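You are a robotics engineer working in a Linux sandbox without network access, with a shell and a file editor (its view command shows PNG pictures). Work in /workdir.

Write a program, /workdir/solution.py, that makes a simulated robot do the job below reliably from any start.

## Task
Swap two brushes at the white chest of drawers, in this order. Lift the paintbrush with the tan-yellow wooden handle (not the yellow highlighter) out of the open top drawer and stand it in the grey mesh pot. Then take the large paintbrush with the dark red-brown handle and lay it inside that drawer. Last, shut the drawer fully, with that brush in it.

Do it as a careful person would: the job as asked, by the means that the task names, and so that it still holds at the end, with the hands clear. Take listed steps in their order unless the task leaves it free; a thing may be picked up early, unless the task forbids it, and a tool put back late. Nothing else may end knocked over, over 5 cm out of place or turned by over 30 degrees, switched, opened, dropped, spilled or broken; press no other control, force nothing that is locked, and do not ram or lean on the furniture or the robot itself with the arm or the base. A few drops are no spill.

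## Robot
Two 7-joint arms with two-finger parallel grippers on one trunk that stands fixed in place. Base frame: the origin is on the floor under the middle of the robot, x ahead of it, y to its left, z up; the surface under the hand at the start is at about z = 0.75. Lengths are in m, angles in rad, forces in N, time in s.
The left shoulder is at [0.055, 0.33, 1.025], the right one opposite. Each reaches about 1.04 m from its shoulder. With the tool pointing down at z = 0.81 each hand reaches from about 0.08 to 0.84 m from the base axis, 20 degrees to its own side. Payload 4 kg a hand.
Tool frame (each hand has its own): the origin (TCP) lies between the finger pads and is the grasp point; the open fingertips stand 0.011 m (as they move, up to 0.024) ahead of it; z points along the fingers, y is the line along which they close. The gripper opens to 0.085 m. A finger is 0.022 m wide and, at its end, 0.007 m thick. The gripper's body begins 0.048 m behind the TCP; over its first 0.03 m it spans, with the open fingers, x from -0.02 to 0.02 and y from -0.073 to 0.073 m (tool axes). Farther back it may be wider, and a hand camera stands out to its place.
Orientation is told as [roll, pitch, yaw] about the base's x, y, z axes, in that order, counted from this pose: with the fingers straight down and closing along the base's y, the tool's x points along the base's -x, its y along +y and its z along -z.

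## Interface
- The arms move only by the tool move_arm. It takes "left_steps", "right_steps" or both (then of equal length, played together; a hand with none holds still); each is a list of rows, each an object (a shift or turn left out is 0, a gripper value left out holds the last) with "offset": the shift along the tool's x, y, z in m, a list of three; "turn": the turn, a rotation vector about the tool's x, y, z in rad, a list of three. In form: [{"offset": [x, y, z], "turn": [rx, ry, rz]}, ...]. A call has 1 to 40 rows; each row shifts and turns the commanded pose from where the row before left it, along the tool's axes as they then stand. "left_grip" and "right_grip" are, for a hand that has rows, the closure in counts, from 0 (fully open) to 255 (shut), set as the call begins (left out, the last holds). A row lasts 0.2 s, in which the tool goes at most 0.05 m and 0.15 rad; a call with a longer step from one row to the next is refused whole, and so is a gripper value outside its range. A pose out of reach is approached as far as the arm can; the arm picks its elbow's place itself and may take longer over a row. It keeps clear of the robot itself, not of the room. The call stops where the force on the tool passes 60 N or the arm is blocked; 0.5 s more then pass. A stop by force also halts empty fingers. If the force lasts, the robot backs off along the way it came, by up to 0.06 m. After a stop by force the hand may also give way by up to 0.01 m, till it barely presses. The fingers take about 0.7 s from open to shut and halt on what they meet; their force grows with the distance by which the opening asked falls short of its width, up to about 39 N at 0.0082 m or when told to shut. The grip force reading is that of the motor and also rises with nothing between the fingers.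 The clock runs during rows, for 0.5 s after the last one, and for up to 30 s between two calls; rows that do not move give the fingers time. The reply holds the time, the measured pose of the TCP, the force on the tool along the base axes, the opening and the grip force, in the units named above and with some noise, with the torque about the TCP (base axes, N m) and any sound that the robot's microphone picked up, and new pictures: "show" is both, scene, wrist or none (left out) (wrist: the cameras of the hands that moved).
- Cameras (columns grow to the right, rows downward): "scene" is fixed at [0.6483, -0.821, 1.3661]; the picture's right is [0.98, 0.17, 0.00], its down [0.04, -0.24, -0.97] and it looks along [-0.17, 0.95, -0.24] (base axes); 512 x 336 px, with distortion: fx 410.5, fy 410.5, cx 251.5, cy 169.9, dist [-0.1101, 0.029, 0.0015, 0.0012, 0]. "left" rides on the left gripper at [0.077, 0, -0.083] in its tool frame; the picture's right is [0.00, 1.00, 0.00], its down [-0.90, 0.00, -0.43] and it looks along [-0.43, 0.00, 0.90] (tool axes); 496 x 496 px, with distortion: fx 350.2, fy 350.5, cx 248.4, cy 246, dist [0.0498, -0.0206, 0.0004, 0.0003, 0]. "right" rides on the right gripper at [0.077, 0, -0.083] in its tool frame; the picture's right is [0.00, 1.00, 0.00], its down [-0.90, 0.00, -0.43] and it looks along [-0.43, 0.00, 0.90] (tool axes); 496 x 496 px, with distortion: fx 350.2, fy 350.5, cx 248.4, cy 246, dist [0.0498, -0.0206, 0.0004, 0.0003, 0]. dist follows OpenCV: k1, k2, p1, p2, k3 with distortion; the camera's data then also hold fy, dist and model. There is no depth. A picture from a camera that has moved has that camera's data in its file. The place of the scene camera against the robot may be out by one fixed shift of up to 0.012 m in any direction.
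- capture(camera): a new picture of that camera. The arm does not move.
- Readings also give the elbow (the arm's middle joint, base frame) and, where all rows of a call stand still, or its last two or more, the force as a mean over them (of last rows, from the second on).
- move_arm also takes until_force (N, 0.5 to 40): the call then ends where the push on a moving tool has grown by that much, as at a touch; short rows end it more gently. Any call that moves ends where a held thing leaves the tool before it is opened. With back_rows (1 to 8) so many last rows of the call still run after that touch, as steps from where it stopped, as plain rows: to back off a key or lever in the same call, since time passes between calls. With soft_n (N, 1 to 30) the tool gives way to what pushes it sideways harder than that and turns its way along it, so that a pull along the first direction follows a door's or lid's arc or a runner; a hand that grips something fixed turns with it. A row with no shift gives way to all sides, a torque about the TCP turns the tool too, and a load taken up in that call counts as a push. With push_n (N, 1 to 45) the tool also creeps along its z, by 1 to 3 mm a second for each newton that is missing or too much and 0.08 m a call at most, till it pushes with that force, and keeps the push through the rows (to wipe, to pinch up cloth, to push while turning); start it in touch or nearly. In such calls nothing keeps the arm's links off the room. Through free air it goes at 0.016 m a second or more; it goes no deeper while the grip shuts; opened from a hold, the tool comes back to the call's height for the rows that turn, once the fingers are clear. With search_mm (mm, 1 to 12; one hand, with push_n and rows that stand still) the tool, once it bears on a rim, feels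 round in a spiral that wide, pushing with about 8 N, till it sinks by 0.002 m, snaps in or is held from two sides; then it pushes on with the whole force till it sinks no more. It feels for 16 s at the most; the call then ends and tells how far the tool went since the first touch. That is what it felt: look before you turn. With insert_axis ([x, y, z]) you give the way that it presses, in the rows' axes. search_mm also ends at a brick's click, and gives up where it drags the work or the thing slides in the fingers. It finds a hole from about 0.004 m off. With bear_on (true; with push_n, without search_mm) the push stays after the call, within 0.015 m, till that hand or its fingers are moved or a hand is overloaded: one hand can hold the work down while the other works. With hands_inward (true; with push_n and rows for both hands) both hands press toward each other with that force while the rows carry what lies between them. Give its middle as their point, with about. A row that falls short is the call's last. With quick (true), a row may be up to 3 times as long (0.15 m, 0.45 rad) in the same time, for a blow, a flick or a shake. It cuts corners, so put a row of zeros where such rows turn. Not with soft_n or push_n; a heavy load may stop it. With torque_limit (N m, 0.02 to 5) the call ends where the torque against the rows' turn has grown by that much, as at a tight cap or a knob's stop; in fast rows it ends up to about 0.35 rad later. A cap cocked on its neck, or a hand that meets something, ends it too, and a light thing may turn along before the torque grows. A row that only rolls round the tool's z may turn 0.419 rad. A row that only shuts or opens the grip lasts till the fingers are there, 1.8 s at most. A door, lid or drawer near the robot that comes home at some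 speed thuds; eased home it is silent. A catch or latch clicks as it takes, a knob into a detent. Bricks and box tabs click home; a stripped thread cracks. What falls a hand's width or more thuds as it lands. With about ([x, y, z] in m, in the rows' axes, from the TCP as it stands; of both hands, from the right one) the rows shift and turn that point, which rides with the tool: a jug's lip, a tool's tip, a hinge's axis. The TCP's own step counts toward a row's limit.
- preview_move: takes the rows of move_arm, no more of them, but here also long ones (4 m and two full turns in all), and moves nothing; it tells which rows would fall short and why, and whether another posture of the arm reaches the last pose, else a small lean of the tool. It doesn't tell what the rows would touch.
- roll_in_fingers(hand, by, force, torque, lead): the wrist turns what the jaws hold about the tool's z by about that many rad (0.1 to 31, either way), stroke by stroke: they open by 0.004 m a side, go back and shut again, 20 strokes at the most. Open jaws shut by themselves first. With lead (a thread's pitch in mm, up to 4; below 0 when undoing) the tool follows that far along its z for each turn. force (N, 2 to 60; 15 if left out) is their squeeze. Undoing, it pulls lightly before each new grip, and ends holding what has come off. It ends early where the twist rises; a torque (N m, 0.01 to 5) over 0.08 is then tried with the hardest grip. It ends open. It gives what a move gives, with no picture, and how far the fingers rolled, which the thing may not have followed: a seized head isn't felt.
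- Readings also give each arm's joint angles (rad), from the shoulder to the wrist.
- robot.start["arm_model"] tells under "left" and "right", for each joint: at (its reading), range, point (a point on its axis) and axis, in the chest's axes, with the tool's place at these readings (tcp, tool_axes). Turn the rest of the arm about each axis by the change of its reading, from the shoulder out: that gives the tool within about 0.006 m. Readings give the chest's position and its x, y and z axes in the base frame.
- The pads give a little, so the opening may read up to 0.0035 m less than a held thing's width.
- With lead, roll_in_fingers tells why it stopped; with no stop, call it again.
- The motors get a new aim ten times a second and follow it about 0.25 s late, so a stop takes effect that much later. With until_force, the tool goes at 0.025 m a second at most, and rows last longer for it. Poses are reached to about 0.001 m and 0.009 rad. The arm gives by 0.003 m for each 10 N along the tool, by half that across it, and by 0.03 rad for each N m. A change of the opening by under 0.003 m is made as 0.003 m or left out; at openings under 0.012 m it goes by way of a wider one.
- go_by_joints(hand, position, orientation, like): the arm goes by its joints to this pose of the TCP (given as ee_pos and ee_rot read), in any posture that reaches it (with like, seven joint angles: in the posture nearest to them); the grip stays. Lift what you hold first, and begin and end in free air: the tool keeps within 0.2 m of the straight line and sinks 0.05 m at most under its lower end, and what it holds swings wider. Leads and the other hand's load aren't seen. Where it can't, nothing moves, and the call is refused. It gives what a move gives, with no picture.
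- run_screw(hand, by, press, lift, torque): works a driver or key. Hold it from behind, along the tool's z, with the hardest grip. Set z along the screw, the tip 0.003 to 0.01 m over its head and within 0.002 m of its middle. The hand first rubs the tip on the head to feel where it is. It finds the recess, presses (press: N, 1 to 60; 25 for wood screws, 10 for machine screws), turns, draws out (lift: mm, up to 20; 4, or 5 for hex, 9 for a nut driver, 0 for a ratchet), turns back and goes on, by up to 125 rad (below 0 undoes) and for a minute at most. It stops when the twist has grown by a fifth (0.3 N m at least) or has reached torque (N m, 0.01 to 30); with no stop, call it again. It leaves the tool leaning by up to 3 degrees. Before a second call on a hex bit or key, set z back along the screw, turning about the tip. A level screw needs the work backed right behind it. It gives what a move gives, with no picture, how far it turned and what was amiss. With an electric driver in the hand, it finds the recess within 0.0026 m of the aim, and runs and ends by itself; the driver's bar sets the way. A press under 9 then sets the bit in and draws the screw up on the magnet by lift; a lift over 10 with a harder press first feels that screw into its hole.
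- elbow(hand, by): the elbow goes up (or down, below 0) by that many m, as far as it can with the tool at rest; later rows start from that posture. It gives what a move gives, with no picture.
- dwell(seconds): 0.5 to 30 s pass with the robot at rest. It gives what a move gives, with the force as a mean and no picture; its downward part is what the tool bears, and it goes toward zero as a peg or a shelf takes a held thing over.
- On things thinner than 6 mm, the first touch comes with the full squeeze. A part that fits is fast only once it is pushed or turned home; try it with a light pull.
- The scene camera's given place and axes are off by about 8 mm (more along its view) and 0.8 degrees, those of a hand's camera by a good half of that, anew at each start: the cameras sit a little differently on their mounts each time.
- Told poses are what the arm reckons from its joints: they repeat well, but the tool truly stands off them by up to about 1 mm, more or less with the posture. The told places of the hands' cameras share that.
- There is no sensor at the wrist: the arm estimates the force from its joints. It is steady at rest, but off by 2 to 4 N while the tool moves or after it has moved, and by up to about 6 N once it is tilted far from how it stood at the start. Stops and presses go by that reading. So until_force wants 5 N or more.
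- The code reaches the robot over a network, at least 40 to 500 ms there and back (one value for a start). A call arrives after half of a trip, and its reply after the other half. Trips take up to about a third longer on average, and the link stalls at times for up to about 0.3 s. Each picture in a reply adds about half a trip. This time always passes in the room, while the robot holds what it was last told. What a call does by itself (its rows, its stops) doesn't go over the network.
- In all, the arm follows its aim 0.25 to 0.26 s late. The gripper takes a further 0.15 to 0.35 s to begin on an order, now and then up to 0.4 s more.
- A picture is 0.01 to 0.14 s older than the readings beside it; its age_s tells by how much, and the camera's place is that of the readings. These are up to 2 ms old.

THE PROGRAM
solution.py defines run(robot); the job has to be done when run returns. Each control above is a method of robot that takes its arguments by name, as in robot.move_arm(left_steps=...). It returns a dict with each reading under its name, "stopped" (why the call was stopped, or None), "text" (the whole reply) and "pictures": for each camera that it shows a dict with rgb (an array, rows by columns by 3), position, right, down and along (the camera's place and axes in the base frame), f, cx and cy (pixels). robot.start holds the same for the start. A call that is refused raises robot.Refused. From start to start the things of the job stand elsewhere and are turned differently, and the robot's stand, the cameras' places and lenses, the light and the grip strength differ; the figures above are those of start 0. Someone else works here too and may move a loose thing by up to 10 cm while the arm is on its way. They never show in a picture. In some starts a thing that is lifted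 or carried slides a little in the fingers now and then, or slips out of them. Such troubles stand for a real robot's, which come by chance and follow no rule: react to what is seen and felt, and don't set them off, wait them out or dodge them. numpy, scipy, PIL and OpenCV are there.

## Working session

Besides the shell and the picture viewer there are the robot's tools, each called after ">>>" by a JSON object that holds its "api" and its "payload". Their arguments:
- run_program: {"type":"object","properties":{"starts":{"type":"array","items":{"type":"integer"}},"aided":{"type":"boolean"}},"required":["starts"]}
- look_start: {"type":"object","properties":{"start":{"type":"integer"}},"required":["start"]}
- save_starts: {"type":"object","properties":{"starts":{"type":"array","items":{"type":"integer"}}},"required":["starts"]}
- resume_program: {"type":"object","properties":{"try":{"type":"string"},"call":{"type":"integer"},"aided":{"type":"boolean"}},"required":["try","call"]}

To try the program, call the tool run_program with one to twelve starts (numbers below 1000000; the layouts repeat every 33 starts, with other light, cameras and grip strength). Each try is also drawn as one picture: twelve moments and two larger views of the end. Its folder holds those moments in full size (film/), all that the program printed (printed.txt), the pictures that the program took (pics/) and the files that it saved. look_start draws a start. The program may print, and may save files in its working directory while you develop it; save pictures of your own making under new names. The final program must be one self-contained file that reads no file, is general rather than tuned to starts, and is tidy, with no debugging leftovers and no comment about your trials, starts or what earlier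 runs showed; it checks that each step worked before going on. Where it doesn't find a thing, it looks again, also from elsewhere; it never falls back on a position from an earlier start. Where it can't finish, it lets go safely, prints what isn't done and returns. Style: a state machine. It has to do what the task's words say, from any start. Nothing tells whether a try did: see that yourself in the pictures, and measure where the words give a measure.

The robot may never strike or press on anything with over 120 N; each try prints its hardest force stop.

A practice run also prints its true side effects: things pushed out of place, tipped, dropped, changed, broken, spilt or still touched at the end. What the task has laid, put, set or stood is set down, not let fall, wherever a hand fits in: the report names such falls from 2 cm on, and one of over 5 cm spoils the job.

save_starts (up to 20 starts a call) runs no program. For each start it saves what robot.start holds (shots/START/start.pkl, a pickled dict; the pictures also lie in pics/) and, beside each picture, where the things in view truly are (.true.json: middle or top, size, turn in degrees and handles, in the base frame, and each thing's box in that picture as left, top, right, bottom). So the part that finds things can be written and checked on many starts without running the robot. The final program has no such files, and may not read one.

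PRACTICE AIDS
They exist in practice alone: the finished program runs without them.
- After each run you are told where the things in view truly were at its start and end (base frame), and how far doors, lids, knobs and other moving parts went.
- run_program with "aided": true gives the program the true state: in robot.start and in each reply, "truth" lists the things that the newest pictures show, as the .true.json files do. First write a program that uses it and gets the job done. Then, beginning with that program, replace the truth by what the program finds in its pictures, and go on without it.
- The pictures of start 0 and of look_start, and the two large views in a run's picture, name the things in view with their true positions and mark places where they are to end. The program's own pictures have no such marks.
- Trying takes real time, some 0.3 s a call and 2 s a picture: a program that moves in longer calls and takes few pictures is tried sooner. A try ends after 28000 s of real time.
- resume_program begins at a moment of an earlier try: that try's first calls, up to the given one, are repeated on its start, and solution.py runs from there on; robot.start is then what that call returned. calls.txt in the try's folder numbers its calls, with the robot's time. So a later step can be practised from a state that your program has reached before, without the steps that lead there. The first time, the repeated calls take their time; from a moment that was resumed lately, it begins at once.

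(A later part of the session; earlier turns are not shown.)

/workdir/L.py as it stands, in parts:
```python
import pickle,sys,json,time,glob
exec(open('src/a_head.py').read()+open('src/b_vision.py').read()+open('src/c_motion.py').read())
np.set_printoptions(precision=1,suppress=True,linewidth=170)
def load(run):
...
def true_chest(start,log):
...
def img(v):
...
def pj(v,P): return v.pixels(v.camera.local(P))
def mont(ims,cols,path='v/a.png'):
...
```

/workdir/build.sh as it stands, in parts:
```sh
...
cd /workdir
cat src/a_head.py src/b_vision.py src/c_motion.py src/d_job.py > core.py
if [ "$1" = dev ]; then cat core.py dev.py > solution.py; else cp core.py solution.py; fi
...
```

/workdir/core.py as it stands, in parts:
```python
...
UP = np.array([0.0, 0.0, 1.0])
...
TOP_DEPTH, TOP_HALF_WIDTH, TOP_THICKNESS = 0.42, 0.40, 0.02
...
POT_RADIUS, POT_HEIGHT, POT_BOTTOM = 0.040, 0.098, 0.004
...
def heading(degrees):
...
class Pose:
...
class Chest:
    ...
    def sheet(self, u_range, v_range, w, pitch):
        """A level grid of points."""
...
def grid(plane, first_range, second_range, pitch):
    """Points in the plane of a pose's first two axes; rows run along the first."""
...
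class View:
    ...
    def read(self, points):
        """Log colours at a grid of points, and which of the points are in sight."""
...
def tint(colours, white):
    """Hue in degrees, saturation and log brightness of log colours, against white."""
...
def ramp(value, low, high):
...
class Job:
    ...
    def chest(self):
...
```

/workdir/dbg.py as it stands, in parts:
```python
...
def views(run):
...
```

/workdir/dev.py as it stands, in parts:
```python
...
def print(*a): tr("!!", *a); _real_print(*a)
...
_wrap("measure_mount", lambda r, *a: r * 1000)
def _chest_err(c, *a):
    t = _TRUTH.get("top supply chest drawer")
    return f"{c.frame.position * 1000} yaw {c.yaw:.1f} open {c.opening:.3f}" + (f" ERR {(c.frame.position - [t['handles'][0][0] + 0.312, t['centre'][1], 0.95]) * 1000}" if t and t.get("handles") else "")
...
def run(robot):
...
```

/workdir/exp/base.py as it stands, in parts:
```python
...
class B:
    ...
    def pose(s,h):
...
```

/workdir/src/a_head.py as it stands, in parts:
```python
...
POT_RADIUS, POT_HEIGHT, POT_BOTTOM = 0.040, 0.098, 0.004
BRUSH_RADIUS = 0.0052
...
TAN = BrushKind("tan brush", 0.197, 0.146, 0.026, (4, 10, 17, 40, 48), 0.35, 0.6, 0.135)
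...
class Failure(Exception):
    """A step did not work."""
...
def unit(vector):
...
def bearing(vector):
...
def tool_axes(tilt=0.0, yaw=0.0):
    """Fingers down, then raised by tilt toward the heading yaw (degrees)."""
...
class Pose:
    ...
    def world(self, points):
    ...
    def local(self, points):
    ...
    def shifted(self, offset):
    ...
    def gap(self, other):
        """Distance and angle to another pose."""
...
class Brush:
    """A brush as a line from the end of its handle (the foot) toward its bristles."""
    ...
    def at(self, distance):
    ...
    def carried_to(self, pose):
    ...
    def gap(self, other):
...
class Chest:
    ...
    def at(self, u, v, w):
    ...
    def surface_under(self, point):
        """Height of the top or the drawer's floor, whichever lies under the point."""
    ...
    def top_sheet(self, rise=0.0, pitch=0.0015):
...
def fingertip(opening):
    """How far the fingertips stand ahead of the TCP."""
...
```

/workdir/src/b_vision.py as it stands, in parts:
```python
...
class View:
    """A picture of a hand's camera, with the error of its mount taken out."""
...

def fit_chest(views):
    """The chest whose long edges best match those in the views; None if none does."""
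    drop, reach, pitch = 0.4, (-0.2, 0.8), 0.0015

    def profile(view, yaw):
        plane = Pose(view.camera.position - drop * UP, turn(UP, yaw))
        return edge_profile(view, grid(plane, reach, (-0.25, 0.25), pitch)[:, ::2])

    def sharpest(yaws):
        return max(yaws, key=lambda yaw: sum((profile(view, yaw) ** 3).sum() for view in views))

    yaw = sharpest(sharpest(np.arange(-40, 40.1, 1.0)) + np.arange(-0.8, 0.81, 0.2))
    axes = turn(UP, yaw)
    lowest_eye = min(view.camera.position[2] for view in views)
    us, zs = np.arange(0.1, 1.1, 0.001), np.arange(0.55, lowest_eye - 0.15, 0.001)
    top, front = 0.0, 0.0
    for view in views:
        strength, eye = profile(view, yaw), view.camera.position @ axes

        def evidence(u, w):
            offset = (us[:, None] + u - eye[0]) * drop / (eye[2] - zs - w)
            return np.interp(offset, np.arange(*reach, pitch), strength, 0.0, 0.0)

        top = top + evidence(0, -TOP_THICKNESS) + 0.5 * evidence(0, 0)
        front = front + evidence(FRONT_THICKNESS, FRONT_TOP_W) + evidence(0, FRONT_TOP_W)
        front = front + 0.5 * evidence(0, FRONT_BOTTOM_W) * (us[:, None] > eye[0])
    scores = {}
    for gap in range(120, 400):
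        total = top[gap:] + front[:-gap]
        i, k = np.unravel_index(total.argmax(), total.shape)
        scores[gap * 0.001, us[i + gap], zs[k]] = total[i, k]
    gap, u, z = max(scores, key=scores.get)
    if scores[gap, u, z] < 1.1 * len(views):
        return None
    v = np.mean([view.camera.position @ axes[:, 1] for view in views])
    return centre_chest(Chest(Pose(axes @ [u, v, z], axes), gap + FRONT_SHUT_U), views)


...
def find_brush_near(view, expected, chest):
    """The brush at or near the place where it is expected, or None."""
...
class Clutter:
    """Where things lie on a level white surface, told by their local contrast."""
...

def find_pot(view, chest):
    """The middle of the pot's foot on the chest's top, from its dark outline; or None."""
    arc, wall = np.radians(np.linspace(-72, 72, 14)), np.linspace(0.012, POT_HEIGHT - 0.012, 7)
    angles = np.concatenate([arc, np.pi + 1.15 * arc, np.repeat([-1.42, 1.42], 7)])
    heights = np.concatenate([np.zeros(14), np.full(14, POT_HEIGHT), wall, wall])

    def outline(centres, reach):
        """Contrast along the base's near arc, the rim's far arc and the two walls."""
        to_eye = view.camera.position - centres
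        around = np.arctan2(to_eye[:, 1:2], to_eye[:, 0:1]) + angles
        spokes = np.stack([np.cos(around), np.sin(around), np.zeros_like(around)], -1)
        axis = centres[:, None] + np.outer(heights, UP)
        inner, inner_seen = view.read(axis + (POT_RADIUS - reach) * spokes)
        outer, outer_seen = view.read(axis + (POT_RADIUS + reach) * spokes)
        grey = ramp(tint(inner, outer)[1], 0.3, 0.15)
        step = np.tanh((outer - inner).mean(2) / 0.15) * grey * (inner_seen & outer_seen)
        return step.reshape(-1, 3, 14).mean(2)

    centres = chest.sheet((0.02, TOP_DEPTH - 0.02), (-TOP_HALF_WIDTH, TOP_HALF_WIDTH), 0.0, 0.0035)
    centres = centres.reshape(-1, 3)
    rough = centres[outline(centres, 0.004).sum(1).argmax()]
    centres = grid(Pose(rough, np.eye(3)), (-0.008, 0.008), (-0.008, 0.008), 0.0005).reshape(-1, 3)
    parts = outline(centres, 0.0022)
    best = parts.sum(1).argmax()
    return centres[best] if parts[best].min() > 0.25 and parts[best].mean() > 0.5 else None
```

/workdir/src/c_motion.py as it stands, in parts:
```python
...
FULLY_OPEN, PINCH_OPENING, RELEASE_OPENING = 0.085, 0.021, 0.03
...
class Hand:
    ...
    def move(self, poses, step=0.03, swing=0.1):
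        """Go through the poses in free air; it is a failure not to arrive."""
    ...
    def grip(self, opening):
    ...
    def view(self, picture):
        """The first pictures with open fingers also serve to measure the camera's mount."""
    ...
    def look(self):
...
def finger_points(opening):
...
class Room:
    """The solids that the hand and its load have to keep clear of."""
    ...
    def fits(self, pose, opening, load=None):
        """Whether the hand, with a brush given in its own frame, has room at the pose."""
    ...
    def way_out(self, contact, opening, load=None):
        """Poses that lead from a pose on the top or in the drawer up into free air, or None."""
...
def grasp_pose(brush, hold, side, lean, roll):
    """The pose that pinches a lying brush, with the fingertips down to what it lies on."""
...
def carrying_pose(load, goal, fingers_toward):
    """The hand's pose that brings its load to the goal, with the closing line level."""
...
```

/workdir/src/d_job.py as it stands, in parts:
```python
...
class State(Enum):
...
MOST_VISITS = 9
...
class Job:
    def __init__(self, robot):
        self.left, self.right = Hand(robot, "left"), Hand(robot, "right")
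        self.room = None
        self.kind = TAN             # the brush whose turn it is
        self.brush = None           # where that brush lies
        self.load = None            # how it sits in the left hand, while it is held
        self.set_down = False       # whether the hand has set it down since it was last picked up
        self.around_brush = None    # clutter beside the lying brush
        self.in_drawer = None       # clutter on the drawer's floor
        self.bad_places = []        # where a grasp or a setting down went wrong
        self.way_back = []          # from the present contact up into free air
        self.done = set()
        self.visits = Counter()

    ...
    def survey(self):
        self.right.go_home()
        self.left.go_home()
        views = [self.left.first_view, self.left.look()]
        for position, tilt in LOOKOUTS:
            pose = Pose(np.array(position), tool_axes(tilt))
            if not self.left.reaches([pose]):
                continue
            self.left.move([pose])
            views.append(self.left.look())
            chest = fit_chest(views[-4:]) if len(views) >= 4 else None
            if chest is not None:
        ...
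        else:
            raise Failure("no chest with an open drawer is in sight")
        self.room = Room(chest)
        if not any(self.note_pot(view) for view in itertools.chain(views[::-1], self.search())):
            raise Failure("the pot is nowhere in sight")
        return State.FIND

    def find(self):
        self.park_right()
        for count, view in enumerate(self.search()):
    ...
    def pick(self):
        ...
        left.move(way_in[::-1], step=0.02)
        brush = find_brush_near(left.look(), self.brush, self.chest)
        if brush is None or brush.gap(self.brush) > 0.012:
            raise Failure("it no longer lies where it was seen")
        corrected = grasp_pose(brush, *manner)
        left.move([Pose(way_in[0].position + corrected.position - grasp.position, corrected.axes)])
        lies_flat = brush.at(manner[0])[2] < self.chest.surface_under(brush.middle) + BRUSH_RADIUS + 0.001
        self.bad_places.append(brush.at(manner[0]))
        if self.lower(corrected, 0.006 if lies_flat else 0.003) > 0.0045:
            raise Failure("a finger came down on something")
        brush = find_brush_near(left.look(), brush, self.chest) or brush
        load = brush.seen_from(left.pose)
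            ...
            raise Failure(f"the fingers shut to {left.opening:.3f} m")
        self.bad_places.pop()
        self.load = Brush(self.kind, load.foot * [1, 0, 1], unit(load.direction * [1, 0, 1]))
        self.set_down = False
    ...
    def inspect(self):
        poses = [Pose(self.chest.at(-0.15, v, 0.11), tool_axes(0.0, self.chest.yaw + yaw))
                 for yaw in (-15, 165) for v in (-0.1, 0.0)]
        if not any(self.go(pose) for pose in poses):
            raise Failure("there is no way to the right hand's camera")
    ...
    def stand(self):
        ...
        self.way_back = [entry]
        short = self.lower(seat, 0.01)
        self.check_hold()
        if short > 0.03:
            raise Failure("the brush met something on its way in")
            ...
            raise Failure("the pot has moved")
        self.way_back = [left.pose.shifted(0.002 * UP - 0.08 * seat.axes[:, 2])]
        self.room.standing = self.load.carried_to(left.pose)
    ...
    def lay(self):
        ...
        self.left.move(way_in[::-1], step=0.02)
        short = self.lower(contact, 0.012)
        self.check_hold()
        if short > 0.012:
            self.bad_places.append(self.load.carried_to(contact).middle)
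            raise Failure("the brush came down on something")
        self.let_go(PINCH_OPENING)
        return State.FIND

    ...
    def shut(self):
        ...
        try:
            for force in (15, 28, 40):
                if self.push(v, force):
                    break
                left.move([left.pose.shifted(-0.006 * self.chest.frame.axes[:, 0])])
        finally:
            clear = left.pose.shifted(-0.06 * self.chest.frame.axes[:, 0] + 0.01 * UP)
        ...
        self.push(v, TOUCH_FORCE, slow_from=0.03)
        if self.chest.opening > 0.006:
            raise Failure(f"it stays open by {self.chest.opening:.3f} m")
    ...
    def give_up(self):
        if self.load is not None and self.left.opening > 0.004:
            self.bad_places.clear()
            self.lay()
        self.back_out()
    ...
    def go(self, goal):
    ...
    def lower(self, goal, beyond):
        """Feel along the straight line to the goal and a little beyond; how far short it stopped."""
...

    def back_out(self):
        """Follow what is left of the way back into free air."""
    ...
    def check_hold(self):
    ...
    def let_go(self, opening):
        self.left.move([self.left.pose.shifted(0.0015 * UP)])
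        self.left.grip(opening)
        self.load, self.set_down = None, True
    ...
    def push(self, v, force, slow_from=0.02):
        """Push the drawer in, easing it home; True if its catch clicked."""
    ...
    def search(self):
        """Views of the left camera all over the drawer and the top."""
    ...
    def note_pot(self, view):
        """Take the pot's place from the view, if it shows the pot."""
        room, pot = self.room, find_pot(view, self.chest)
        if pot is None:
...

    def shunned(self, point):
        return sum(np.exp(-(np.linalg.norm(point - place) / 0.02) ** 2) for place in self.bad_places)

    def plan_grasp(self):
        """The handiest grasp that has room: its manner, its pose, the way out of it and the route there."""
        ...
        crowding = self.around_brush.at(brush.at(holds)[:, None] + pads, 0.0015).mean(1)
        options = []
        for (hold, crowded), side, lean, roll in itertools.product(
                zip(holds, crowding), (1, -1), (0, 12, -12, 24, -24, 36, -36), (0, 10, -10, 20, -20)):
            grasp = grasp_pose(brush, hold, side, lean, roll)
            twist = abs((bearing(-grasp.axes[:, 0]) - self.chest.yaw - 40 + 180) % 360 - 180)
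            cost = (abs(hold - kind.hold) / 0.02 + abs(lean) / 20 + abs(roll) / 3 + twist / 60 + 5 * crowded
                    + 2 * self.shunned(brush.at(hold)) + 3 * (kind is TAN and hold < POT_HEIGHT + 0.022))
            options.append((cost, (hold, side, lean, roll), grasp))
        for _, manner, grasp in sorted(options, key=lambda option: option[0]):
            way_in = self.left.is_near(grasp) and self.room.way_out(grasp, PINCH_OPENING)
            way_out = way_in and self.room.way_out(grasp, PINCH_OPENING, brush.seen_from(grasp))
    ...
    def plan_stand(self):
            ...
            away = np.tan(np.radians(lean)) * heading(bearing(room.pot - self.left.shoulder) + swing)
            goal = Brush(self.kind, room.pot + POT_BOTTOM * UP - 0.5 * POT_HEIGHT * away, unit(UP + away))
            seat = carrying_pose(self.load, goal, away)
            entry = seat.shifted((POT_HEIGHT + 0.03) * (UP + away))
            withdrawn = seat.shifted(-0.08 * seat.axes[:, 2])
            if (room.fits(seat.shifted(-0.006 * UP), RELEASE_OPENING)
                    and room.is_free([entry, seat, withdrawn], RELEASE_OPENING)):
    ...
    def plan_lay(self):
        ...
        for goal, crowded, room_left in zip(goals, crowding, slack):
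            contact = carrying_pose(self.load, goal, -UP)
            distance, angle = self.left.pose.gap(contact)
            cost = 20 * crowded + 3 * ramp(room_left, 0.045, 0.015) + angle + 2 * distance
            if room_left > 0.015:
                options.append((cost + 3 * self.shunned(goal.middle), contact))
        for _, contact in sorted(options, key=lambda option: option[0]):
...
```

View /workdir/v/a.png

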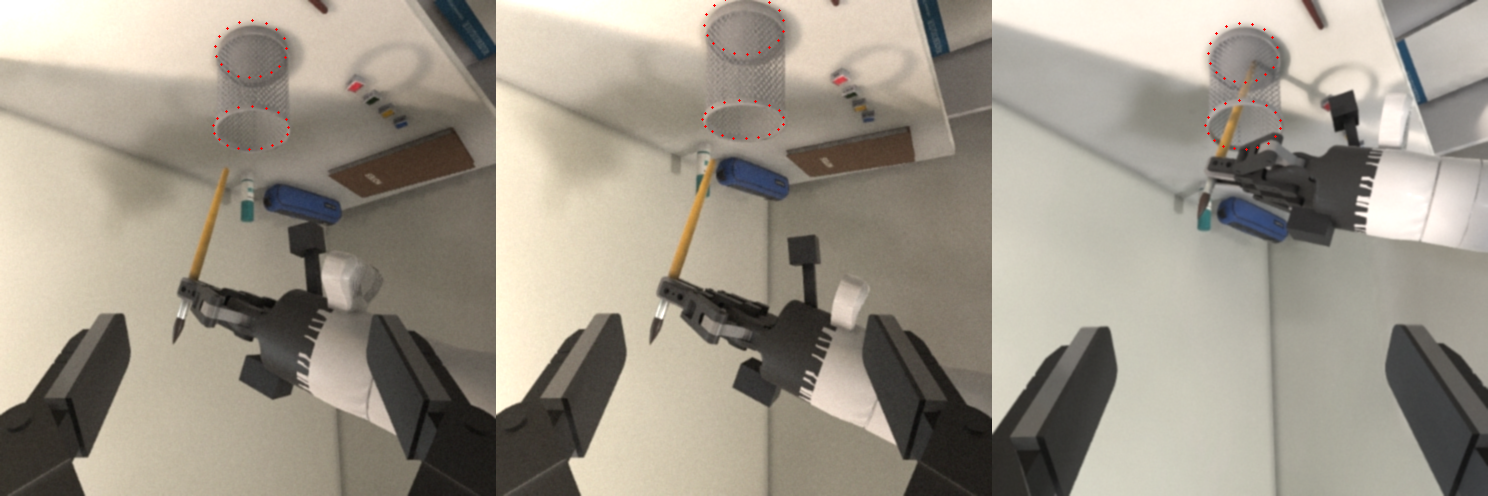

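```bash
cd /workdir && cat > t3.py <<'EOF'
from L import *
import L
from multiprocessing import Pool
exec(open('potv.py').read())
def job(run):
    start,log,M=load(run); ch=true_chest(start,log); out=[]; pot=None
    for e in log:
        if 'brush pot' in e['T']: pot=np.array(e['T']['brush pot']['centre'])-[0,0,.049]
        if pot is None or e['opening']<0.08: continue
        v=e['view']; ring=np.array([[pot+h*UP+POT_RADIUS*heading(a) for a in range(0,360,20)] for h in (0,POT_HEIGHT)])
        vis=v.read(ring)[1].mean()
        if e['tag'][-4:]=='find' and int(e['tag'][:-4])>26: continue
        r=find_pot2(v,ch)
        out.append((run[4:],e['tag'],e['cam'][0],vis,(r[0]-pot)[:2]*1000,r[1]))
    return out
if __name__=='__main__':
    R=sum(Pool(2).map(job,sys.argv[1:] or ['005_start0']+[f'006_start{i}' for i in range(1,13)]),[])
    pickle.dump(R,open('pot.pkl','wb'))
    np.set_printoptions(precision=2)
    good=[r for r in R if np.linalg.norm(r[4])<15]; bad=[r for r in R if np.linalg.norm(r[4])>=15]
    full=[r for r in R if r[3]>0.95]
    print(len(R),'full',len(full),'right among them',sum(np.linalg.norm(r[4])<15 for r in full))
    for c in 'lr':
        E=np.array([r[4] for r in good if r[2]==c and r[3]>0.95]); print(c,'mean',E.mean(0),'sd',E.std(0),'max',np.abs(E).max(0))
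    print('weakest full:'); [print('  ',*r) for r in sorted(full,key=lambda r:r[5].mean())[:10]]
    print('strongest wrong:'); [print('  ',*r) for r in sorted(bad,key=lambda r:-r[5].mean())[:8]]
EOF
cat > potv.py <<'EOF'
def find_pot2(view, chest):
    arc, wall = np.radians(np.linspace(-72, 72, 14)), np.linspace(0.012, POT_HEIGHT - 0.012, 7)
    angles = np.concatenate([arc, np.pi + 1.15 * arc, np.repeat([-1.42, 1.42], 7)])
    heights = np.concatenate([np.zeros(14), np.full(14, POT_HEIGHT), wall, wall])

    def outline(centres, reach):
        to_eye = view.camera.position - centres
        around = np.arctan2(to_eye[:, 1:2], to_eye[:, 0:1]) + angles
        spokes = np.stack([np.cos(around), np.sin(around), np.zeros_like(around)], -1)
        axis = centres[:, None] + np.outer(heights, UP)
        inner, inner_seen = view.read(axis + (POT_RADIUS - reach) * spokes)
        outer, outer_seen = view.read(axis + (POT_RADIUS + reach) * spokes)
        grey = ramp(tint(inner, outer)[1], 0.3, 0.15)
        step = np.tanh((outer - inner).mean(2) / 0.12) * grey * (inner_seen & outer_seen)
        step = np.where(heights > 0, np.maximum(step, -0.8 * step), step)
        return step.reshape(-1, 3, 14).mean(2)

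    centres = chest.sheet((0.02, TOP_DEPTH - 0.02), (-TOP_HALF_WIDTH, TOP_HALF_WIDTH), 0.0, 0.0035)
    centres = centres.reshape(-1, 3)
    rough = centres[outline(centres, 0.004).sum(1).argmax()]
    centres = grid(Pose(rough, np.eye(3)), (-0.008, 0.008), (-0.008, 0.008), 0.0005).reshape(-1, 3)
    parts = outline(centres, 0.0025)
    best = parts.sum(1).argmax()
    return centres[best], parts[best]
EOF
time OMP_NUM_THREADS=1 python t3.py
```

```text
298 full 139 right among them 138
l mean [-2.3 -0.6] sd [3.01 1.64] max [10.   4.5]
r mean [0.43 1.35] sd [3.18 2.55] max [10.  7.]
weakest full:
   start7 19insp r 1.0 [2. 1.] [0.99 0.66 0.53]
   start7 8insp r 1.0 [171. 449.] [0.88 0.57 0.76]
   start12 22insp r 1.0 [-5.5  0.5] [0.98 0.62 0.64]
   start5 8insp r 1.0 [2.5 5.5] [0.99 0.66 0.6 ]
   start12 8insp r 1.0 [-5.5  1.5] [0.99 0.63 0.67]
   start5 20insp r 1.0 [0.5 5. ] [0.99 0.63 0.67]
   start5 17insp r 1.0 [0. 7.] [0.99 0.67 0.63]
   start7 11stan r 1.0 [-0.5  3.5] [0.92 0.64 0.73]
   start5 14insp r 1.0 [2.  5.5] [0.99 0.71 0.59]
   start5 12stan r 1.0 [0.5 0.5] [0.97 0.56 0.77]
strongest wrong:
   start7 8insp r 1.0 [171. 449.] [0.88 0.57 0.76]
   start6 3find l 0.3055555555555556 [-15.    3.5] [0.92 0.   0.34]
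   start6 9find l 0.0 [-71.  94.] [0.84 0.   0.  ]
   start9 20find l 0.16666666666666666 [-59.5  63.5] [0.37 0.   0.32]
   start9 24find l 0.16666666666666666 [-61.   64.5] [0.35 0.   0.33]
   start5 5find l 0.0 [-94.5 136. ] [0.66 0.   0.  ]
   start6 8find l 0.0 [-67.5 -21.5] [0.62 0.   0.  ]
   start12 5find l 0.0 [-93.  137.5] [0.47 0.   0.  ]
real	0m32.726s
user	0m55.091s
sys	0m7.363s
```

```bash
cd /workdir && cat > potv.py <<'EOF'
def find_pot2(view, chest):
    arc, wall = np.radians(np.linspace(-72, 72, 14)), np.linspace(0.012, POT_HEIGHT - 0.012, 7)
    angles = np.concatenate([arc, np.pi + 1.15 * arc, np.repeat([-1.42, 1.42], 7), np.repeat([-0.5, 0.5], 7)])
    heights = np.concatenate([np.zeros(14), np.full(14, POT_HEIGHT), np.tile(wall, 4)])

    def outline(centres, reach):
        to_eye = view.camera.position - centres
        around = np.arctan2(to_eye[:, 1:2], to_eye[:, 0:1]) + angles
        spokes = np.stack([np.cos(around), np.sin(around), np.zeros_like(around)], -1)
        axis = centres[:, None] + np.outer(heights, UP)
        inner, inner_seen = view.read(axis + (POT_RADIUS - reach) * spokes)
        outer, outer_seen = view.read(axis + (POT_RADIUS + reach) * spokes)
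        step = np.tanh((outer - inner).mean(2) / 0.12)
        step[:, 14:] = np.maximum(step, -0.8 * step)[:, 14:]
        step[:, 42:] = 1.0
        _, saturation, brightness = tint(inner, outer[:, :14].mean(1, keepdims=True))
        grey = ramp(saturation, 0.35, 0.2) * ramp(brightness, -1.7, -1.3)
        return (step * grey * (inner_seen & outer_seen)).reshape(-1, 4, 14).mean(2)

    centres = chest.sheet((0.02, TOP_DEPTH - 0.02), (-TOP_HALF_WIDTH, TOP_HALF_WIDTH), 0.0, 0.0035)
    centres = centres.reshape(-1, 3)
    rough = centres[outline(centres, 0.004).sum(1).argmax()]
    centres = grid(Pose(rough, np.eye(3)), (-0.008, 0.008), (-0.008, 0.008), 0.0005).reshape(-1, 3)
    parts = outline(centres, 0.0025)
    best = parts.sum(1).argmax()
    return centres[best], parts[best]
EOF
time OMP_NUM_THREADS=1 python t3.py
```

```text
298 full 139 right among them 137
l mean [-2.41 -0.66] sd [2.95 1.65] max [10.  4.]
r mean [0.61 1.48] sd [3.16 2.56] max [11.  7.]
weakest full:
   start7 8insp r 1.0 [171.  453.5] [0.91 0.55 0.71 1.  ]
   start7 19insp r 1.0 [172. 463.] [0.87 0.56 0.74 1.  ]
   start7 11stan r 1.0 [-0.5  3.5] [0.92 0.57 0.73 1.  ]
   start12 22insp r 1.0 [-5.5  1. ] [0.98 0.59 0.66 1.  ]
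   start5 8insp r 1.0 [2.5 5.5] [0.99 0.66 0.6  1.  ]
   start12 8insp r 1.0 [-5.5  1.5] [0.99 0.63 0.67 1.  ]
   start5 20insp r 1.0 [0.5 5. ] [0.99 0.63 0.67 1.  ]
   start5 17insp r 1.0 [0. 7.] [0.99 0.67 0.63 1.  ]
   start5 14insp r 1.0 [2.  5.5] [0.99 0.71 0.59 1.  ]
   start5 12stan r 1.0 [0.5 0.5] [0.97 0.56 0.77 1.  ]
strongest wrong:
   start7 19insp r 1.0 [172. 463.] [0.87 0.56 0.74 1.  ]
   start7 8insp r 1.0 [171.  453.5] [0.91 0.55 0.71 1.  ]
   start7 20find l 0.4166666666666667 [-78.5 114. ] [0.63 0.01 0.41 1.  ]
   start7 3find l 0.4166666666666667 [-78.5 114.5] [0.61 0.02 0.39 1.  ]
   start7 14find l 0.3611111111111111 [-78.5 113.5] [0.63 0.01 0.37 1.  ]
   start12 3find l 0.4166666666666667 [-9. 13.] [0.94 0.   0.3  0.71]
   start3 26find l 0.3888888888888889 [-61.  81.] [0.49 0.   0.39 1.  ]
   start3 14find l 0.4166666666666667 [-60.5  81. ] [0.49 0.   0.38 1.  ]
real	0m46.596s
user	1m19.953s
sys	0m9.947s
```

```bash
cd /workdir && python - <<'EOF'
from L import *
ims=[]
start,log,M=load('006_start7')
for i in (8,19):
    e=log[i]; im=img(e['view']); pot=np.array([0.715,0.15,0.95])
    for q in (pot,pot+[0.171,0.453,0]):
      for h in (0,POT_HEIGHT):
        for p in pj(e['view'],q+h*UP+POT_RADIUS*np.array([heading(a) for a in range(0,360,30)])): cv2.circle(im,tuple(p.astype(int)),1,(0,0,255),-1)
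    ims.append(im)
mont(ims,2)
EOF
```

```text
(no output)
```

View /workdir/v/a.png

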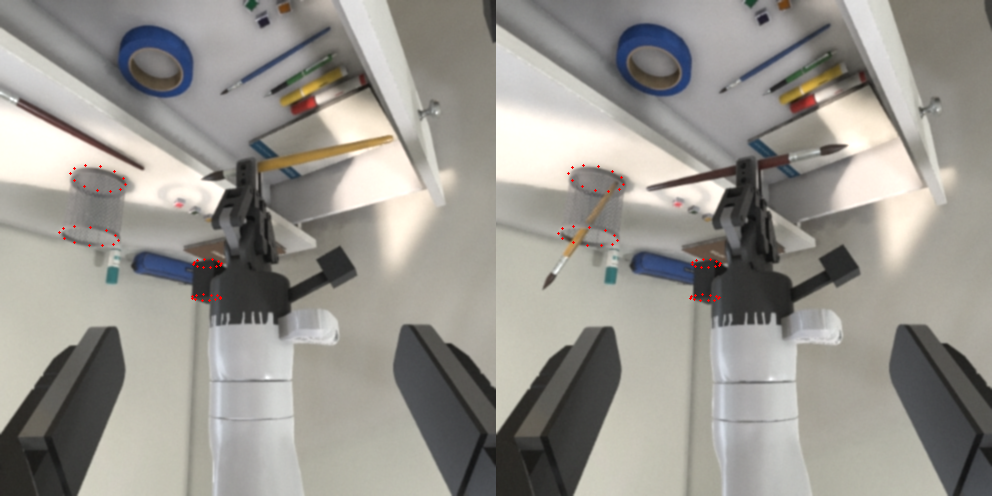

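```bash
cd /workdir && f=runs/006_start10/trace.txt; grep plan_grasp $f | cut -c1-60 | tr '\n' ';'; echo; awk '/== inspect red/{n++} n>=1&&n<=3' $f | grep -v "pic \| r [0-9]*r" | sed 's/op .*J/J/; s/ E \[[^]]*\]//' | cut -c1-150 | uniq | head -42; grep preview $f | sed 's/.*(row [0-9]*: //; s/(1 is.*//' | cut -c1-40 | sort | uniq -c | sort -rn | head -5
```

```text
      plan_grasp [135.   1.   0.   0.] route 1 cpu 0.1;      plan_grasp [125.  -1. -12.   0.] route 1 cpu 0.1;      plan_grasp [146.  -1. -12.   0.] route 1 cpu 0.1;      plan_grasp [76. -1.  0.  0.] route 1 cpu 0.1;      plan_grasp [ 97.  -1. -12.   0.] route 1 cpu 0.1;      plan_grasp [125.  -1. -12.   0.] route 1 cpu 0.1;      plan_grasp [76. -1.  0.  0.] route 1 cpu 0.1;      plan_grasp [146.  -1. -12.   0.] route 1 cpu 0.1;      plan_grasp [ 97.  -1. -12.   0.] route 1 cpu 0.1;
== inspect red-brown brush t=288
   292 l 19r -> [ 471.8  145.8 1052.8] [ -0.   0. -15.] J [-0.3  0.8 -1.6  1.4  0.8  1.7  2.3]  
      find_held_brush hold 87.7 z 15.1 rot 25.0 mid [ 455.6  150.1 1029.9] dir 165.0/-25.0 ERR [-2.4  1.1  0.9] true 165.0/25
== lay red-brown brush t=296
   preview left hand would fall short: row 1, 2 (row 1: joint 6 at its end (1 is at the shoulder); short by 0.014 m and 0.052 rad; another posture of 
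   preview left hand would fall short: row 2, 3, 4 (row 2: joint 6 at its end (1 is at the shoulder); short by 0.0 m and 0.105 rad; another posture of
   preview left hand would fall short: row 3, 4, 5, 6, 7, 8, 9, 12, 13, 14, 15 (row 3: joint 6, 7 at its end (1 is at the shoulder); short by 0.001 m 
   preview left hand would fall short: row 12, 13, 14, 15 (row 12: joint 6 at its end (1 is at the shoulder); short by 0.001 m and 0.227 rad; another 
      plan_lay mid [485.1  25.3 767.2] dir -135.2/-0.0  cpu 0.5
   303 l 12r -> [ 503.2   41.8 1013.1] [ 0. 25. 45.] J [-0.1  1.  -1.3  1.1  0.5  1.6  1.4]  
   306 l 12r -> [502.2  43.2 825.2] [ 0. 25. 45.] J [-0.2  1.2 -1.2  1.3  0.7  1.2  1.4]  
   308 l 9r until_force=7.0 -> [502.2  41.6 796.7] [-0. 25. 45.] J [-0.2  1.2 -1.2  1.4  0.7  1.2  1.4] stopped in row 9 (left hand): the force on the
      lower short 15.8 cpu 0.0
!! Could not lay the brush in the drawer: the brush came down on something.
== recover red-brown brush t=308
   312 l 16r -> [ 502.5   42.7 1012.6] [-0. 25. 45.] J [-0.1  1.  -1.3  1.1  0.5  1.6  1.4]  
== inspect red-brown brush t=312
   316 l 12r -> [ 471.9  146.2 1052.5] [  0.   0. -15.] J [-0.3  0.8 -1.6  1.4  0.8  1.7  2.3]  
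      find_held_brush hold 88.3 z 14.6 rot 25.5 mid [ 456.1  150.6 1030.3] dir 164.6/-25.1 ERR [-1.9  0.6  1.3] true 165.0/25
== lay red-brown brush t=318
      plan_lay mid [485.4 105.3 767.2] dir -135.2/0.0  cpu 0.3
   324 l 12r -> [ 503.   122.  1013.1] [-0. 25. 44.] J [-0.3  1.  -1.3  1.2  0.5  1.6  1.6]  
   327 l 12r -> [502.3 122.  825.7] [ 0. 25. 45.] J [-0.3  1.2 -1.2  1.4  0.7  1.2  1.5]  
   330 l 9r until_force=7.0 -> [502.8 122.  796.7] [-0. 25. 45.] J [-0.3  1.2 -1.2  1.4  0.7  1.2  1.6] stopped in row 9 (left hand): the force on the
      lower short 16.3 cpu 0.0
!! Could not lay the brush in the drawer: the brush came down on something.
== recover red-brown brush t=330
   334 l 16r -> [ 503.   122.8 1012.4] [ 0. 25. 45.] J [-0.3  1.  -1.3  1.2  0.5  1.6  1.6]  
== inspect red-brown brush t=334
   337 l 12r -> [ 471.6  145.5 1052.7] [ -0.   0. -15.] J [-0.3  0.8 -1.6  1.4  0.8  1.7  2.3]  
      find_held_brush hold 88.2 z 13.4 rot 24.7 mid [ 455.2  149.9 1031.4] dir 164.9/-24.7 ERR [-2.8 -0.1  1.4] true 165.0/25
== lay red-brown brush t=340
!! Could not lay the brush in the drawer: the hand finds no room in the drawer.
== recover red-brown brush t=342
     63 joint 6, 7 at its end 
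      3 joint 6 at its end 
      2 joint 7 at its end 
```

```bash
cd /workdir && cat > ed.py <<'EOF'
A,B,C,D='src/a_head.py','src/b_vision.py','src/c_motion.py','src/d_job.py'
def sub(path, old, new):
    s=open(path).read(); assert s.count(old)==1,(path,old[:60],s.count(old)); open(path,'w').write(s.replace(old,new))
def between(path, a, b, new):
    s=open(path).read(); i=s.index(a); j=s.index(b,i) if b else len(s); open(path,'w').write(s[:i]+new+s[j:])
EOF
python - <<'EOF'
from ed import *
between(B,"def find_pot(view, chest):",None,'''def find_pot(view, chest, near=None):
    """The middle of the pot's foot on the chest's top, from its outline; or None."""
    arc, wall = np.radians(np.linspace(-72, 72, 14)), np.linspace(0.012, POT_HEIGHT - 0.012, 7)
    angles = np.concatenate([arc, np.pi + 1.15 * arc, np.repeat([-1.42, 1.42], 7)])
    heights = np.concatenate([np.zeros(14), np.full(14, POT_HEIGHT), wall, wall])

    def outline(centres, reach):
        """Contrast along the base's near arc, the rim's far arc and the two walls."""
        to_eye = view.camera.position - centres
        around = np.arctan2(to_eye[:, 1:2], to_eye[:, 0:1]) + angles
        spokes = np.stack([np.cos(around), np.sin(around), np.zeros_like(around)], -1)
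        axis = centres[:, None] + np.outer(heights, UP)
        inner, inner_seen = view.read(axis + (POT_RADIUS - reach) * spokes)
        outer, outer_seen = view.read(axis + (POT_RADIUS + reach) * spokes)
        _, saturation, darker = tint(outer, inner)
        step = np.tanh(darker / 0.12) * ramp(saturation, 0.3, 0.15) * ramp(darker, 1.5, 1.1)
        step = np.where(heights > 0, np.maximum(step, -0.8 * step), step)   # sunlit mesh is light
        return (step * (inner_seen & outer_seen)).reshape(-1, 3, 14).mean(2)

    centres = chest.sheet((0.02, TOP_DEPTH - 0.02), (-TOP_HALF_WIDTH, TOP_HALF_WIDTH), 0.0, 0.0035)
    centres = centres.reshape(-1, 3)
    if near is not None:
        centres = centres[np.linalg.norm(centres - near, axis=1) < 0.15]
    rough = centres[outline(centres, 0.004).sum(1).argmax()]
    centres = grid(Pose(rough, np.eye(3)), (-0.008, 0.008), (-0.008, 0.008), 0.0005).reshape(-1, 3)
    parts = outline(centres, 0.0025)
    best = parts.sum(1).argmax()
    return centres[best] if parts[best].min() > 0.35 and parts[best].mean() > 0.6 else None
''')
sub(B,'''def fit_chest(views):
    """The chest whose long edges best match those in the views; None if none does."""''','''def fit_chest(views, height=None):
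    """The chest, of this height if given, whose long edges best match those in the views; or None."""''')
sub(B,'''    us, zs = np.arange(0.1, 1.1, 0.001), np.arange(0.55, lowest_eye - 0.15, 0.001)
''','''    us = np.arange(0.1, 1.1, 0.001)
    zs = np.arange(0.55, lowest_eye - 0.15, 0.001) if height is None else np.array([height])
''')
sub(B,"    if scores[gap, u, z] < 1.1 * len(views):","    if height is None and scores[gap, u, z] < 1.1 * len(views):")
sub(D,'''        self.room = Room(chest)
        if not any(self.note_pot(view) for view in itertools.chain(views[::-1], self.search())):
            raise Failure("the pot is nowhere in sight")
        return State.FIND
''','''        self.room = Room(chest)
        if not any(self.note_pot(view) for view in itertools.chain(views[::-1], self.search())):
            raise Failure("the pot is nowhere in sight")
        self.room.chest = fit_chest(views[-4:], self.feel_top(views[-1]))
        self.room.pot[2] = self.chest.frame.position[2]
        return State.FIND
''')
sub(D,'''        brush = find_brush_near(left.look(), self.brush, self.chest)
        if brush is None or brush.gap(self.brush) > 0.012:
            raise Failure("it no longer lies where it was seen")
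        corrected = grasp_pose(brush, *manner)
        left.move([Pose(way_in[0].position + corrected.position - grasp.position, corrected.axes)])
        lies_flat = brush.at(manner[0])[2] < self.chest.surface_under(brush.middle) + BRUSH_RADIUS + 0.001
        self.bad_places.append(brush.at(manner[0]))
        if self.lower(corrected, 0.006 if lies_flat else 0.003) > 0.0045:
''','''        brush = find_brush_near(left.look(), self.brush, self.chest)
        if brush is not None and brush.gap(self.brush) > 0.012:
            raise Failure("it has moved")
        self.bad_poses.append(grasp)
        if brush is None:
            raise Failure("it does not show under the fingers")
        corrected = grasp_pose(brush, *manner)
        left.move([Pose(way_in[0].position + corrected.position - grasp.position, corrected.axes)])
        if self.lower(corrected, 0.005) > 0.004:
''')
sub(D,"        self.bad_places.pop()\n","        self.bad_poses.pop()\n")
sub(D,"        self.bad_places = []        # where","        self.bad_poses = []         # where")
sub(D,'''        poses = [Pose(self.chest.at(-0.15, v, 0.11), tool_axes(0.0, self.chest.yaw + yaw))
                 for yaw in (-15, 165) for v in (-0.1, 0.0)]
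''','''        nearest = np.clip(self.chest.frame.local(self.left.pose.position)[1], -0.21, 0.0)
        poses = [Pose(self.chest.at(-0.14, v, w), tool_axes(0.0, self.chest.yaw + yaw))
                 for yaw in (-10, 170) for v, w in ((nearest, 0.08), (-0.1, 0.13))]
''')
sub(D,'''        short = self.lower(seat, 0.01)
        self.check_hold()
        if short > 0.03:''','''        short = self.lower(seat, 0.0)
        self.check_hold()
        if short > 0.03:''')
sub(D,'''        self.way_back = [left.pose.shifted(0.002 * UP - 0.08 * seat.axes[:, 2])]''','''        self.way_back = [left.pose.shifted(-0.08 * seat.axes[:, 2])]''')
sub(D,'''            goal = Brush(self.kind, room.pot + POT_BOTTOM * UP - 0.5 * POT_HEIGHT * away, unit(UP + away))
''','''            # The foot ends just over the bottom: pressed on it, it skids and shoves the light pot.
            foot = room.pot + (POT_BOTTOM + 0.003) * UP - 0.5 * POT_HEIGHT * away
            goal = Brush(self.kind, foot, unit(UP + away))
''')
sub(D,"room.fits(seat.shifted(-0.006 * UP), RELEASE_OPENING)","room.fits(seat.shifted(-0.003 * UP), RELEASE_OPENING)")
sub(D,'''        short = self.lower(contact, 0.012)
        self.check_hold()
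        if short > 0.012:
            self.bad_places.append(self.load.carried_to(contact).middle)
            raise Failure("the brush came down on something")
        self.let_go(PINCH_OPENING)
''','''        short = self.lower(contact, 0.01)
        self.check_hold()
        if short > 0.01 and self.visits[State.LAY, self.kind] < 4:
            self.bad_poses.append(contact)
            raise Failure("the brush came down on something")
        self.let_go(PINCH_OPENING)
''')
sub(D,'''            self.bad_places.clear()
            self.lay()''','''            self.visits[State.LAY, self.kind] = MOST_VISITS
            self.lay()''')
sub(D,'''        self.left.move([self.left.pose.shifted(0.0015 * UP)])
        self.left.grip(opening)''','''        self.left.grip(opening)''')
sub(D,'''    def back_out(self):''','''    def feel_top(self, view):
        """The height of the chest's top, felt at a bare spot near its front edge."""
        chest, left = self.chest, self.left
        clutter = Clutter(view, chest.top_sheet(), partial(chest.hides, view.camera.position))
        spots = chest.sheet((0.04, 0.09), (-0.24, 0.25), 0.0, 0.02).reshape(-1, 3)
        cost = 10 * clutter.at(spots, 0.02) + np.linalg.norm(spots - left.shoulder, axis=1)
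        left.grip(PINCH_OPENING)
        for spot in spots[np.argsort(cost)]:
            contact = Pose(spot + fingertip(PINCH_OPENING) * UP, tool_axes(0.0, chest.yaw))
            way_in = self.room.way_out(contact, PINCH_OPENING)
            if way_in and self.go(way_in[0]):
                self.way_back = way_in
                short, touched = self.lower(contact, 0.025), left.stopped
                self.back_out()
                if not touched:
                    break
                return spot[2] + short
        raise Failure("the chest's top cannot be felt where it was seen")

    def back_out(self):''')
sub(D,"find_pot(view, self.chest)","find_pot(view, self.chest, self.room.pot)")
between(D,"    def shunned(self, point):","    def plan_grasp",'''    def shunned(self, pose):
        """How near a pose is to those that went wrong."""
        gaps = np.array([pose.gap(other) for other in self.bad_poses]).reshape(-1, 2)
        return np.exp(-((gaps / [0.025, 0.6]) ** 2).sum(1)).sum()

''')
between(D,"        options = []\n        for (hold, crowded)","        for _, manner, grasp in sorted",'''        options = []
        for (hold, crowded), side, lean, roll in itertools.product(
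                zip(holds, crowding), (1, -1), range(-32, 33, 8), range(-15, 16, 5)):
            grasp = grasp_pose(brush, hold, side, lean, roll)
            twist = abs((bearing(-grasp.axes[:, 0]) - self.chest.yaw - 40 + 180) % 360 - 180)
            too_low = kind is TAN and hold < POT_HEIGHT + 0.022
            cost = (abs(hold - kind.hold) / 0.02 + (lean / (12 if lean > 0 else 18)) ** 2 + (roll / 5) ** 2
                    + twist / 60 + 5 * crowded + 3 * self.shunned(grasp) + 5 * too_low)
            options.append((cost, (hold, side, lean, roll), grasp))
''')
sub(D,'''            contact = carrying_pose(self.load, goal, -UP)
            distance, angle''','''            contact = carrying_pose(self.load, goal, -UP)
            sunk = goal.foot[2] - BRUSH_RADIUS - contact.world(finger_points(self.left.opening))[:, 2].min()
            contact = contact.shifted(max(sunk, 0.0) * UP)
            distance, angle''')
sub(D,"3 * self.shunned(goal.middle), contact))","5 * self.shunned(contact), contact))")
sub(D,'''            for force in (15, 28, 40):
                if self.push(v, force):
                    break
''','''            for force in (15, 28, 40):
                clicked = self.push(v, force)
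                if clicked:
                    break
''')
sub(D,"        if self.chest.opening > 0.006:","        if self.chest.opening > (0.012 if clicked else 0.005):")
s=open(A).read()
EOF
sed -i 's/def _chest_err(c, \*a):/def _chest_err(c, *a):/' dev.py
cat > t4.py <<'EOF'
from L import *
from multiprocessing import Pool
def job(run):
    start,log,M=load(run); ch=true_chest(start,log)
    V=[View(start['pictures']['left'],0.0852,M['left'])]+[e['view'] for e in log if e['tag'].endswith('surv')][:3]
    c=fit_chest(V,0.95); n=0;bad=[]
    for e in log:
        if e['opening']<0.08 or 'brush pot' not in e['T']: continue
        pot=np.array(e['T']['brush pot']['centre'])-[0,0,.049]
        vis=e['view'].read(np.array([[pot+h*UP+POT_RADIUS*heading(a) for a in range(0,360,20)] for h in (0,POT_HEIGHT)]))[1].mean()
        p=find_pot(e['view'],ch,pot+[0.05,0.02,0])
        if (p is None and vis>0.95) or (p is not None and np.linalg.norm(p-pot)>0.012): bad.append((e['tag'],None if p is None else (p-pot)*1000))
    return f"{run} {(c.frame.position-ch.frame.position)*1000} front {(c.at(c.outer_u,0,0)-ch.at(ch.outer_u,0,0))[0]*1000:.1f} {bad}"
if __name__=='__main__':
    for l in Pool(2).map(job,sys.argv[1:] or ['005_start0']+[f'006_start{i}' for i in range(1,13)]): print(l)
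EOF
./build.sh dev; OMP_NUM_THREADS=1 python t4.py
```

```text
1445 solution.py
005_start0 [-4.7 -6.3 -0. ] front -1.7 []
006_start1 [ 1.  -5.2  0. ] front 2.0 []
006_start2 [-0.1 -3.2  0. ] front 0.9 []
006_start3 [-1.1 -5.1  0. ] front -0.1 []
006_start4 [ 2.3 -1.3  0. ] front 3.3 []
006_start5 [ 0.1 -1.8  0. ] front 1.1 []
006_start6 [-6.1 -3.6  0. ] front -4.1 []
006_start7 [-0.1 -2.8  0. ] front -0.1 []
006_start8 [-4.  -1.3  0. ] front -1.0 []
006_start9 [0. 0. 0.] front 1.0 []
006_start10 [-3.1 -5.2  0. ] front -1.1 []
006_start11 [-1.  -1.9  0. ] front 0.0 []
006_start12 [2.3 2.7 0. ] front 2.3 []
```

>>> {"api": "run_program", "payload": {"starts": [3,6,9,10], "aided": true}}

```text
start 3: the program ran to its end; ended at 203 s after 122 calls; force stops 0; side effects: none; picture: runs/007_start3/film.png
truly, at the start (base frame, m): mop paintbrush middle [0.51, 0.234, 0.775], turned -2.0 degrees; brush pot middle [0.765, 0.15, 0.999], turned -90.0 degrees; large round paintbrush middle [0.675, 0.048, 0.955], turned -90.0 degrees; top supply chest drawer inside top [0.539, 0.25, 0.769], turned -90.0 degrees; top supply chest drawer middle [0.478, 0.25, 0.81], slid to 0.3 (shut 0.0, open 0.343)
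truly, at the end (base frame, m): mop paintbrush middle [0.786, 0.142, 1.038], turned -16.0 degrees; brush pot middle [0.765, 0.15, 0.999], turned -90.0 degrees; top supply chest drawer middle [0.778, 0.25, 0.81], slid to 0.0 (shut 0.0, open 0.343); spare rose paint pan middle [0.71, 0.27, 0.955], turned -72.0 degrees; spare sap green paint pan middle [0.71, 0.31, 0.955], turned -82.0 degrees; spare lemon yellow paint pan middle [0.71, 0.35, 0.955], turned -92.0 degrees
truly, parts that move: top supply chest drawer slides from 0 (shut) to 343 (open) mm: 300 at the start, -0 to 300 on the way, 0 at the end
The job is done.
surv find pick insp stan revi find pick insp lay find revi shut | t=203 previews 28 pics 24

start 6: the program ran to its end; ended at 243 s after 128 calls; force stops 0; side effects: none; picture: runs/007_start6/film.png
truly, at the start (base frame, m): mop paintbrush middle [0.51, 0.234, 0.775], turned -2.0 degrees; brush pot middle [0.765, 0.15, 0.999], turned -90.0 degrees; large round paintbrush middle [0.675, 0.048, 0.955], turned -90.0 degrees; top supply chest drawer inside top [0.539, 0.25, 0.769], turned -90.0 degrees; top supply chest drawer middle [0.478, 0.25, 0.81], slid to 0.3 (shut 0.0, open 0.343)
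truly, at the end (base frame, m): mop paintbrush middle [0.789, 0.15, 1.038], turned -16.0 degrees; brush pot middle [0.766, 0.15, 0.999], turned -90.0 degrees; top supply chest drawer middle [0.778, 0.25, 0.81], slid to -0.0 (shut 0.0, open 0.343); spare rose paint pan middle [0.71, 0.27, 0.955], turned -72.0 degrees; spare sap green paint pan middle [0.71, 0.31, 0.955], turned -82.0 degrees; spare lemon yellow paint pan middle [0.71, 0.35, 0.955], turned -92.0 degrees
truly, parts that move: top supply chest drawer slides from 0 (shut) to 343 (open) mm: 300 at the start, -0 to 300 on the way, -0 at the end
The job is done.
surv find pick insp stan revi find pick insp lay find revi shut | t=242 previews 31 pics 25

start 9: the program ran to its end; ended at 265 s after 154 calls; force stops 0; side effects: none; picture: runs/007_start9/film.png
truly, at the start (base frame, m): mop paintbrush middle [0.51, 0.284, 0.775], turned -2.0 degrees; brush pot middle [0.765, 0.2, 0.999], turned -90.0 degrees; large round paintbrush middle [0.675, 0.099, 0.955], turned -90.0 degrees; top supply chest drawer inside top [0.539, 0.3, 0.769], turned -90.0 degrees; top supply chest drawer middle [0.478, 0.3, 0.81], slid to 0.3 (shut 0.0, open 0.343); ruler middle [0.535, -0.415, 0.751], turned -87.0 degrees
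truly, at the end (base frame, m): mop paintbrush middle [0.786, 0.196, 1.038], turned -12.0 degrees; brush pot middle [0.765, 0.199, 0.999], turned -90.0 degrees; top supply chest drawer middle [0.778, 0.3, 0.81], slid to -0.0 (shut 0.0, open 0.343); spare rose paint pan middle [0.71, 0.32, 0.955], turned -72.0 degrees; spare sap green paint pan middle [0.71, 0.36, 0.955], turned -82.0 degrees
truly, parts that move: top supply chest drawer slides from 0 (shut) to 343 (open) mm: 300 at the start, -0 to 300 on the way, -0 at the end; second supply chest drawer slides from 0 (shut) to 343 (open) mm: 0 at the start, 0 to 0 on the way, 0 at the end
Could not pick the brush up: stopped in row 8 (left hand): the held thing left the tool; the commanded pose is now the measured one.
The tan brush has slipped out of the fingers.
The job is done.
surv find pick reco find pick insp stan revi find pick insp lay find revi shut | t=265 previews 35 pics 32

start 10: the program ran to its end; ended at 327 s after 203 calls; force stops 0; side effects: none; picture: runs/007_start10/film.png
truly, at the start (base frame, m): mop paintbrush middle [0.51, 0.234, 0.775], turned -2.0 degrees; brush pot middle [0.765, 0.15, 0.999], turned -90.0 degrees; large round paintbrush middle [0.675, 0.048, 0.955], turned -90.0 degrees; top supply chest drawer inside top [0.539, 0.25, 0.769], turned -90.0 degrees; top supply chest drawer middle [0.478, 0.25, 0.81], slid to 0.3 (shut 0.0, open 0.343)
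truly, at the end (base frame, m): mop paintbrush middle [0.787, 0.146, 1.038], turned -17.0 degrees; brush pot middle [0.766, 0.15, 0.999], turned -90.0 degrees; top supply chest drawer middle [0.778, 0.25, 0.81], slid to -0.0 (shut 0.0, open 0.343); spare rose paint pan middle [0.71, 0.27, 0.955], turned -72.0 degrees; spare sap green paint pan middle [0.71, 0.31, 0.955], turned -82.0 degrees; spare lemon yellow paint pan middle [0.71, 0.35, 0.955], turned -92.0 degrees
truly, parts that move: top supply chest drawer slides from 0 (shut) to 343 (open) mm: 300 at the start, -0 to 300 on the way, -0 at the end
Could not pick the brush up: stopped in row 4 (left hand): the held thing left the tool; the commanded pose is now the measured one.
The tan brush has slipped out of the fingers.
Could not pick the brush up: stopped in row 14 (left hand): the held thing left the tool; the commanded pose is now the measured one.
The tan brush has slipped out of the fingers.
Could not lay the brush in the drawer: stopped in row 7 (left hand): the held thing left the tool; the commanded pose is now the measured one.
The red-brown brush has slipped out of the fingers.
The job is done.
surv find pick reco find pick reco find pick insp stan revi find pick insp lay reco find pick insp lay find revi shut | t=327 previews 48 pics 40
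```

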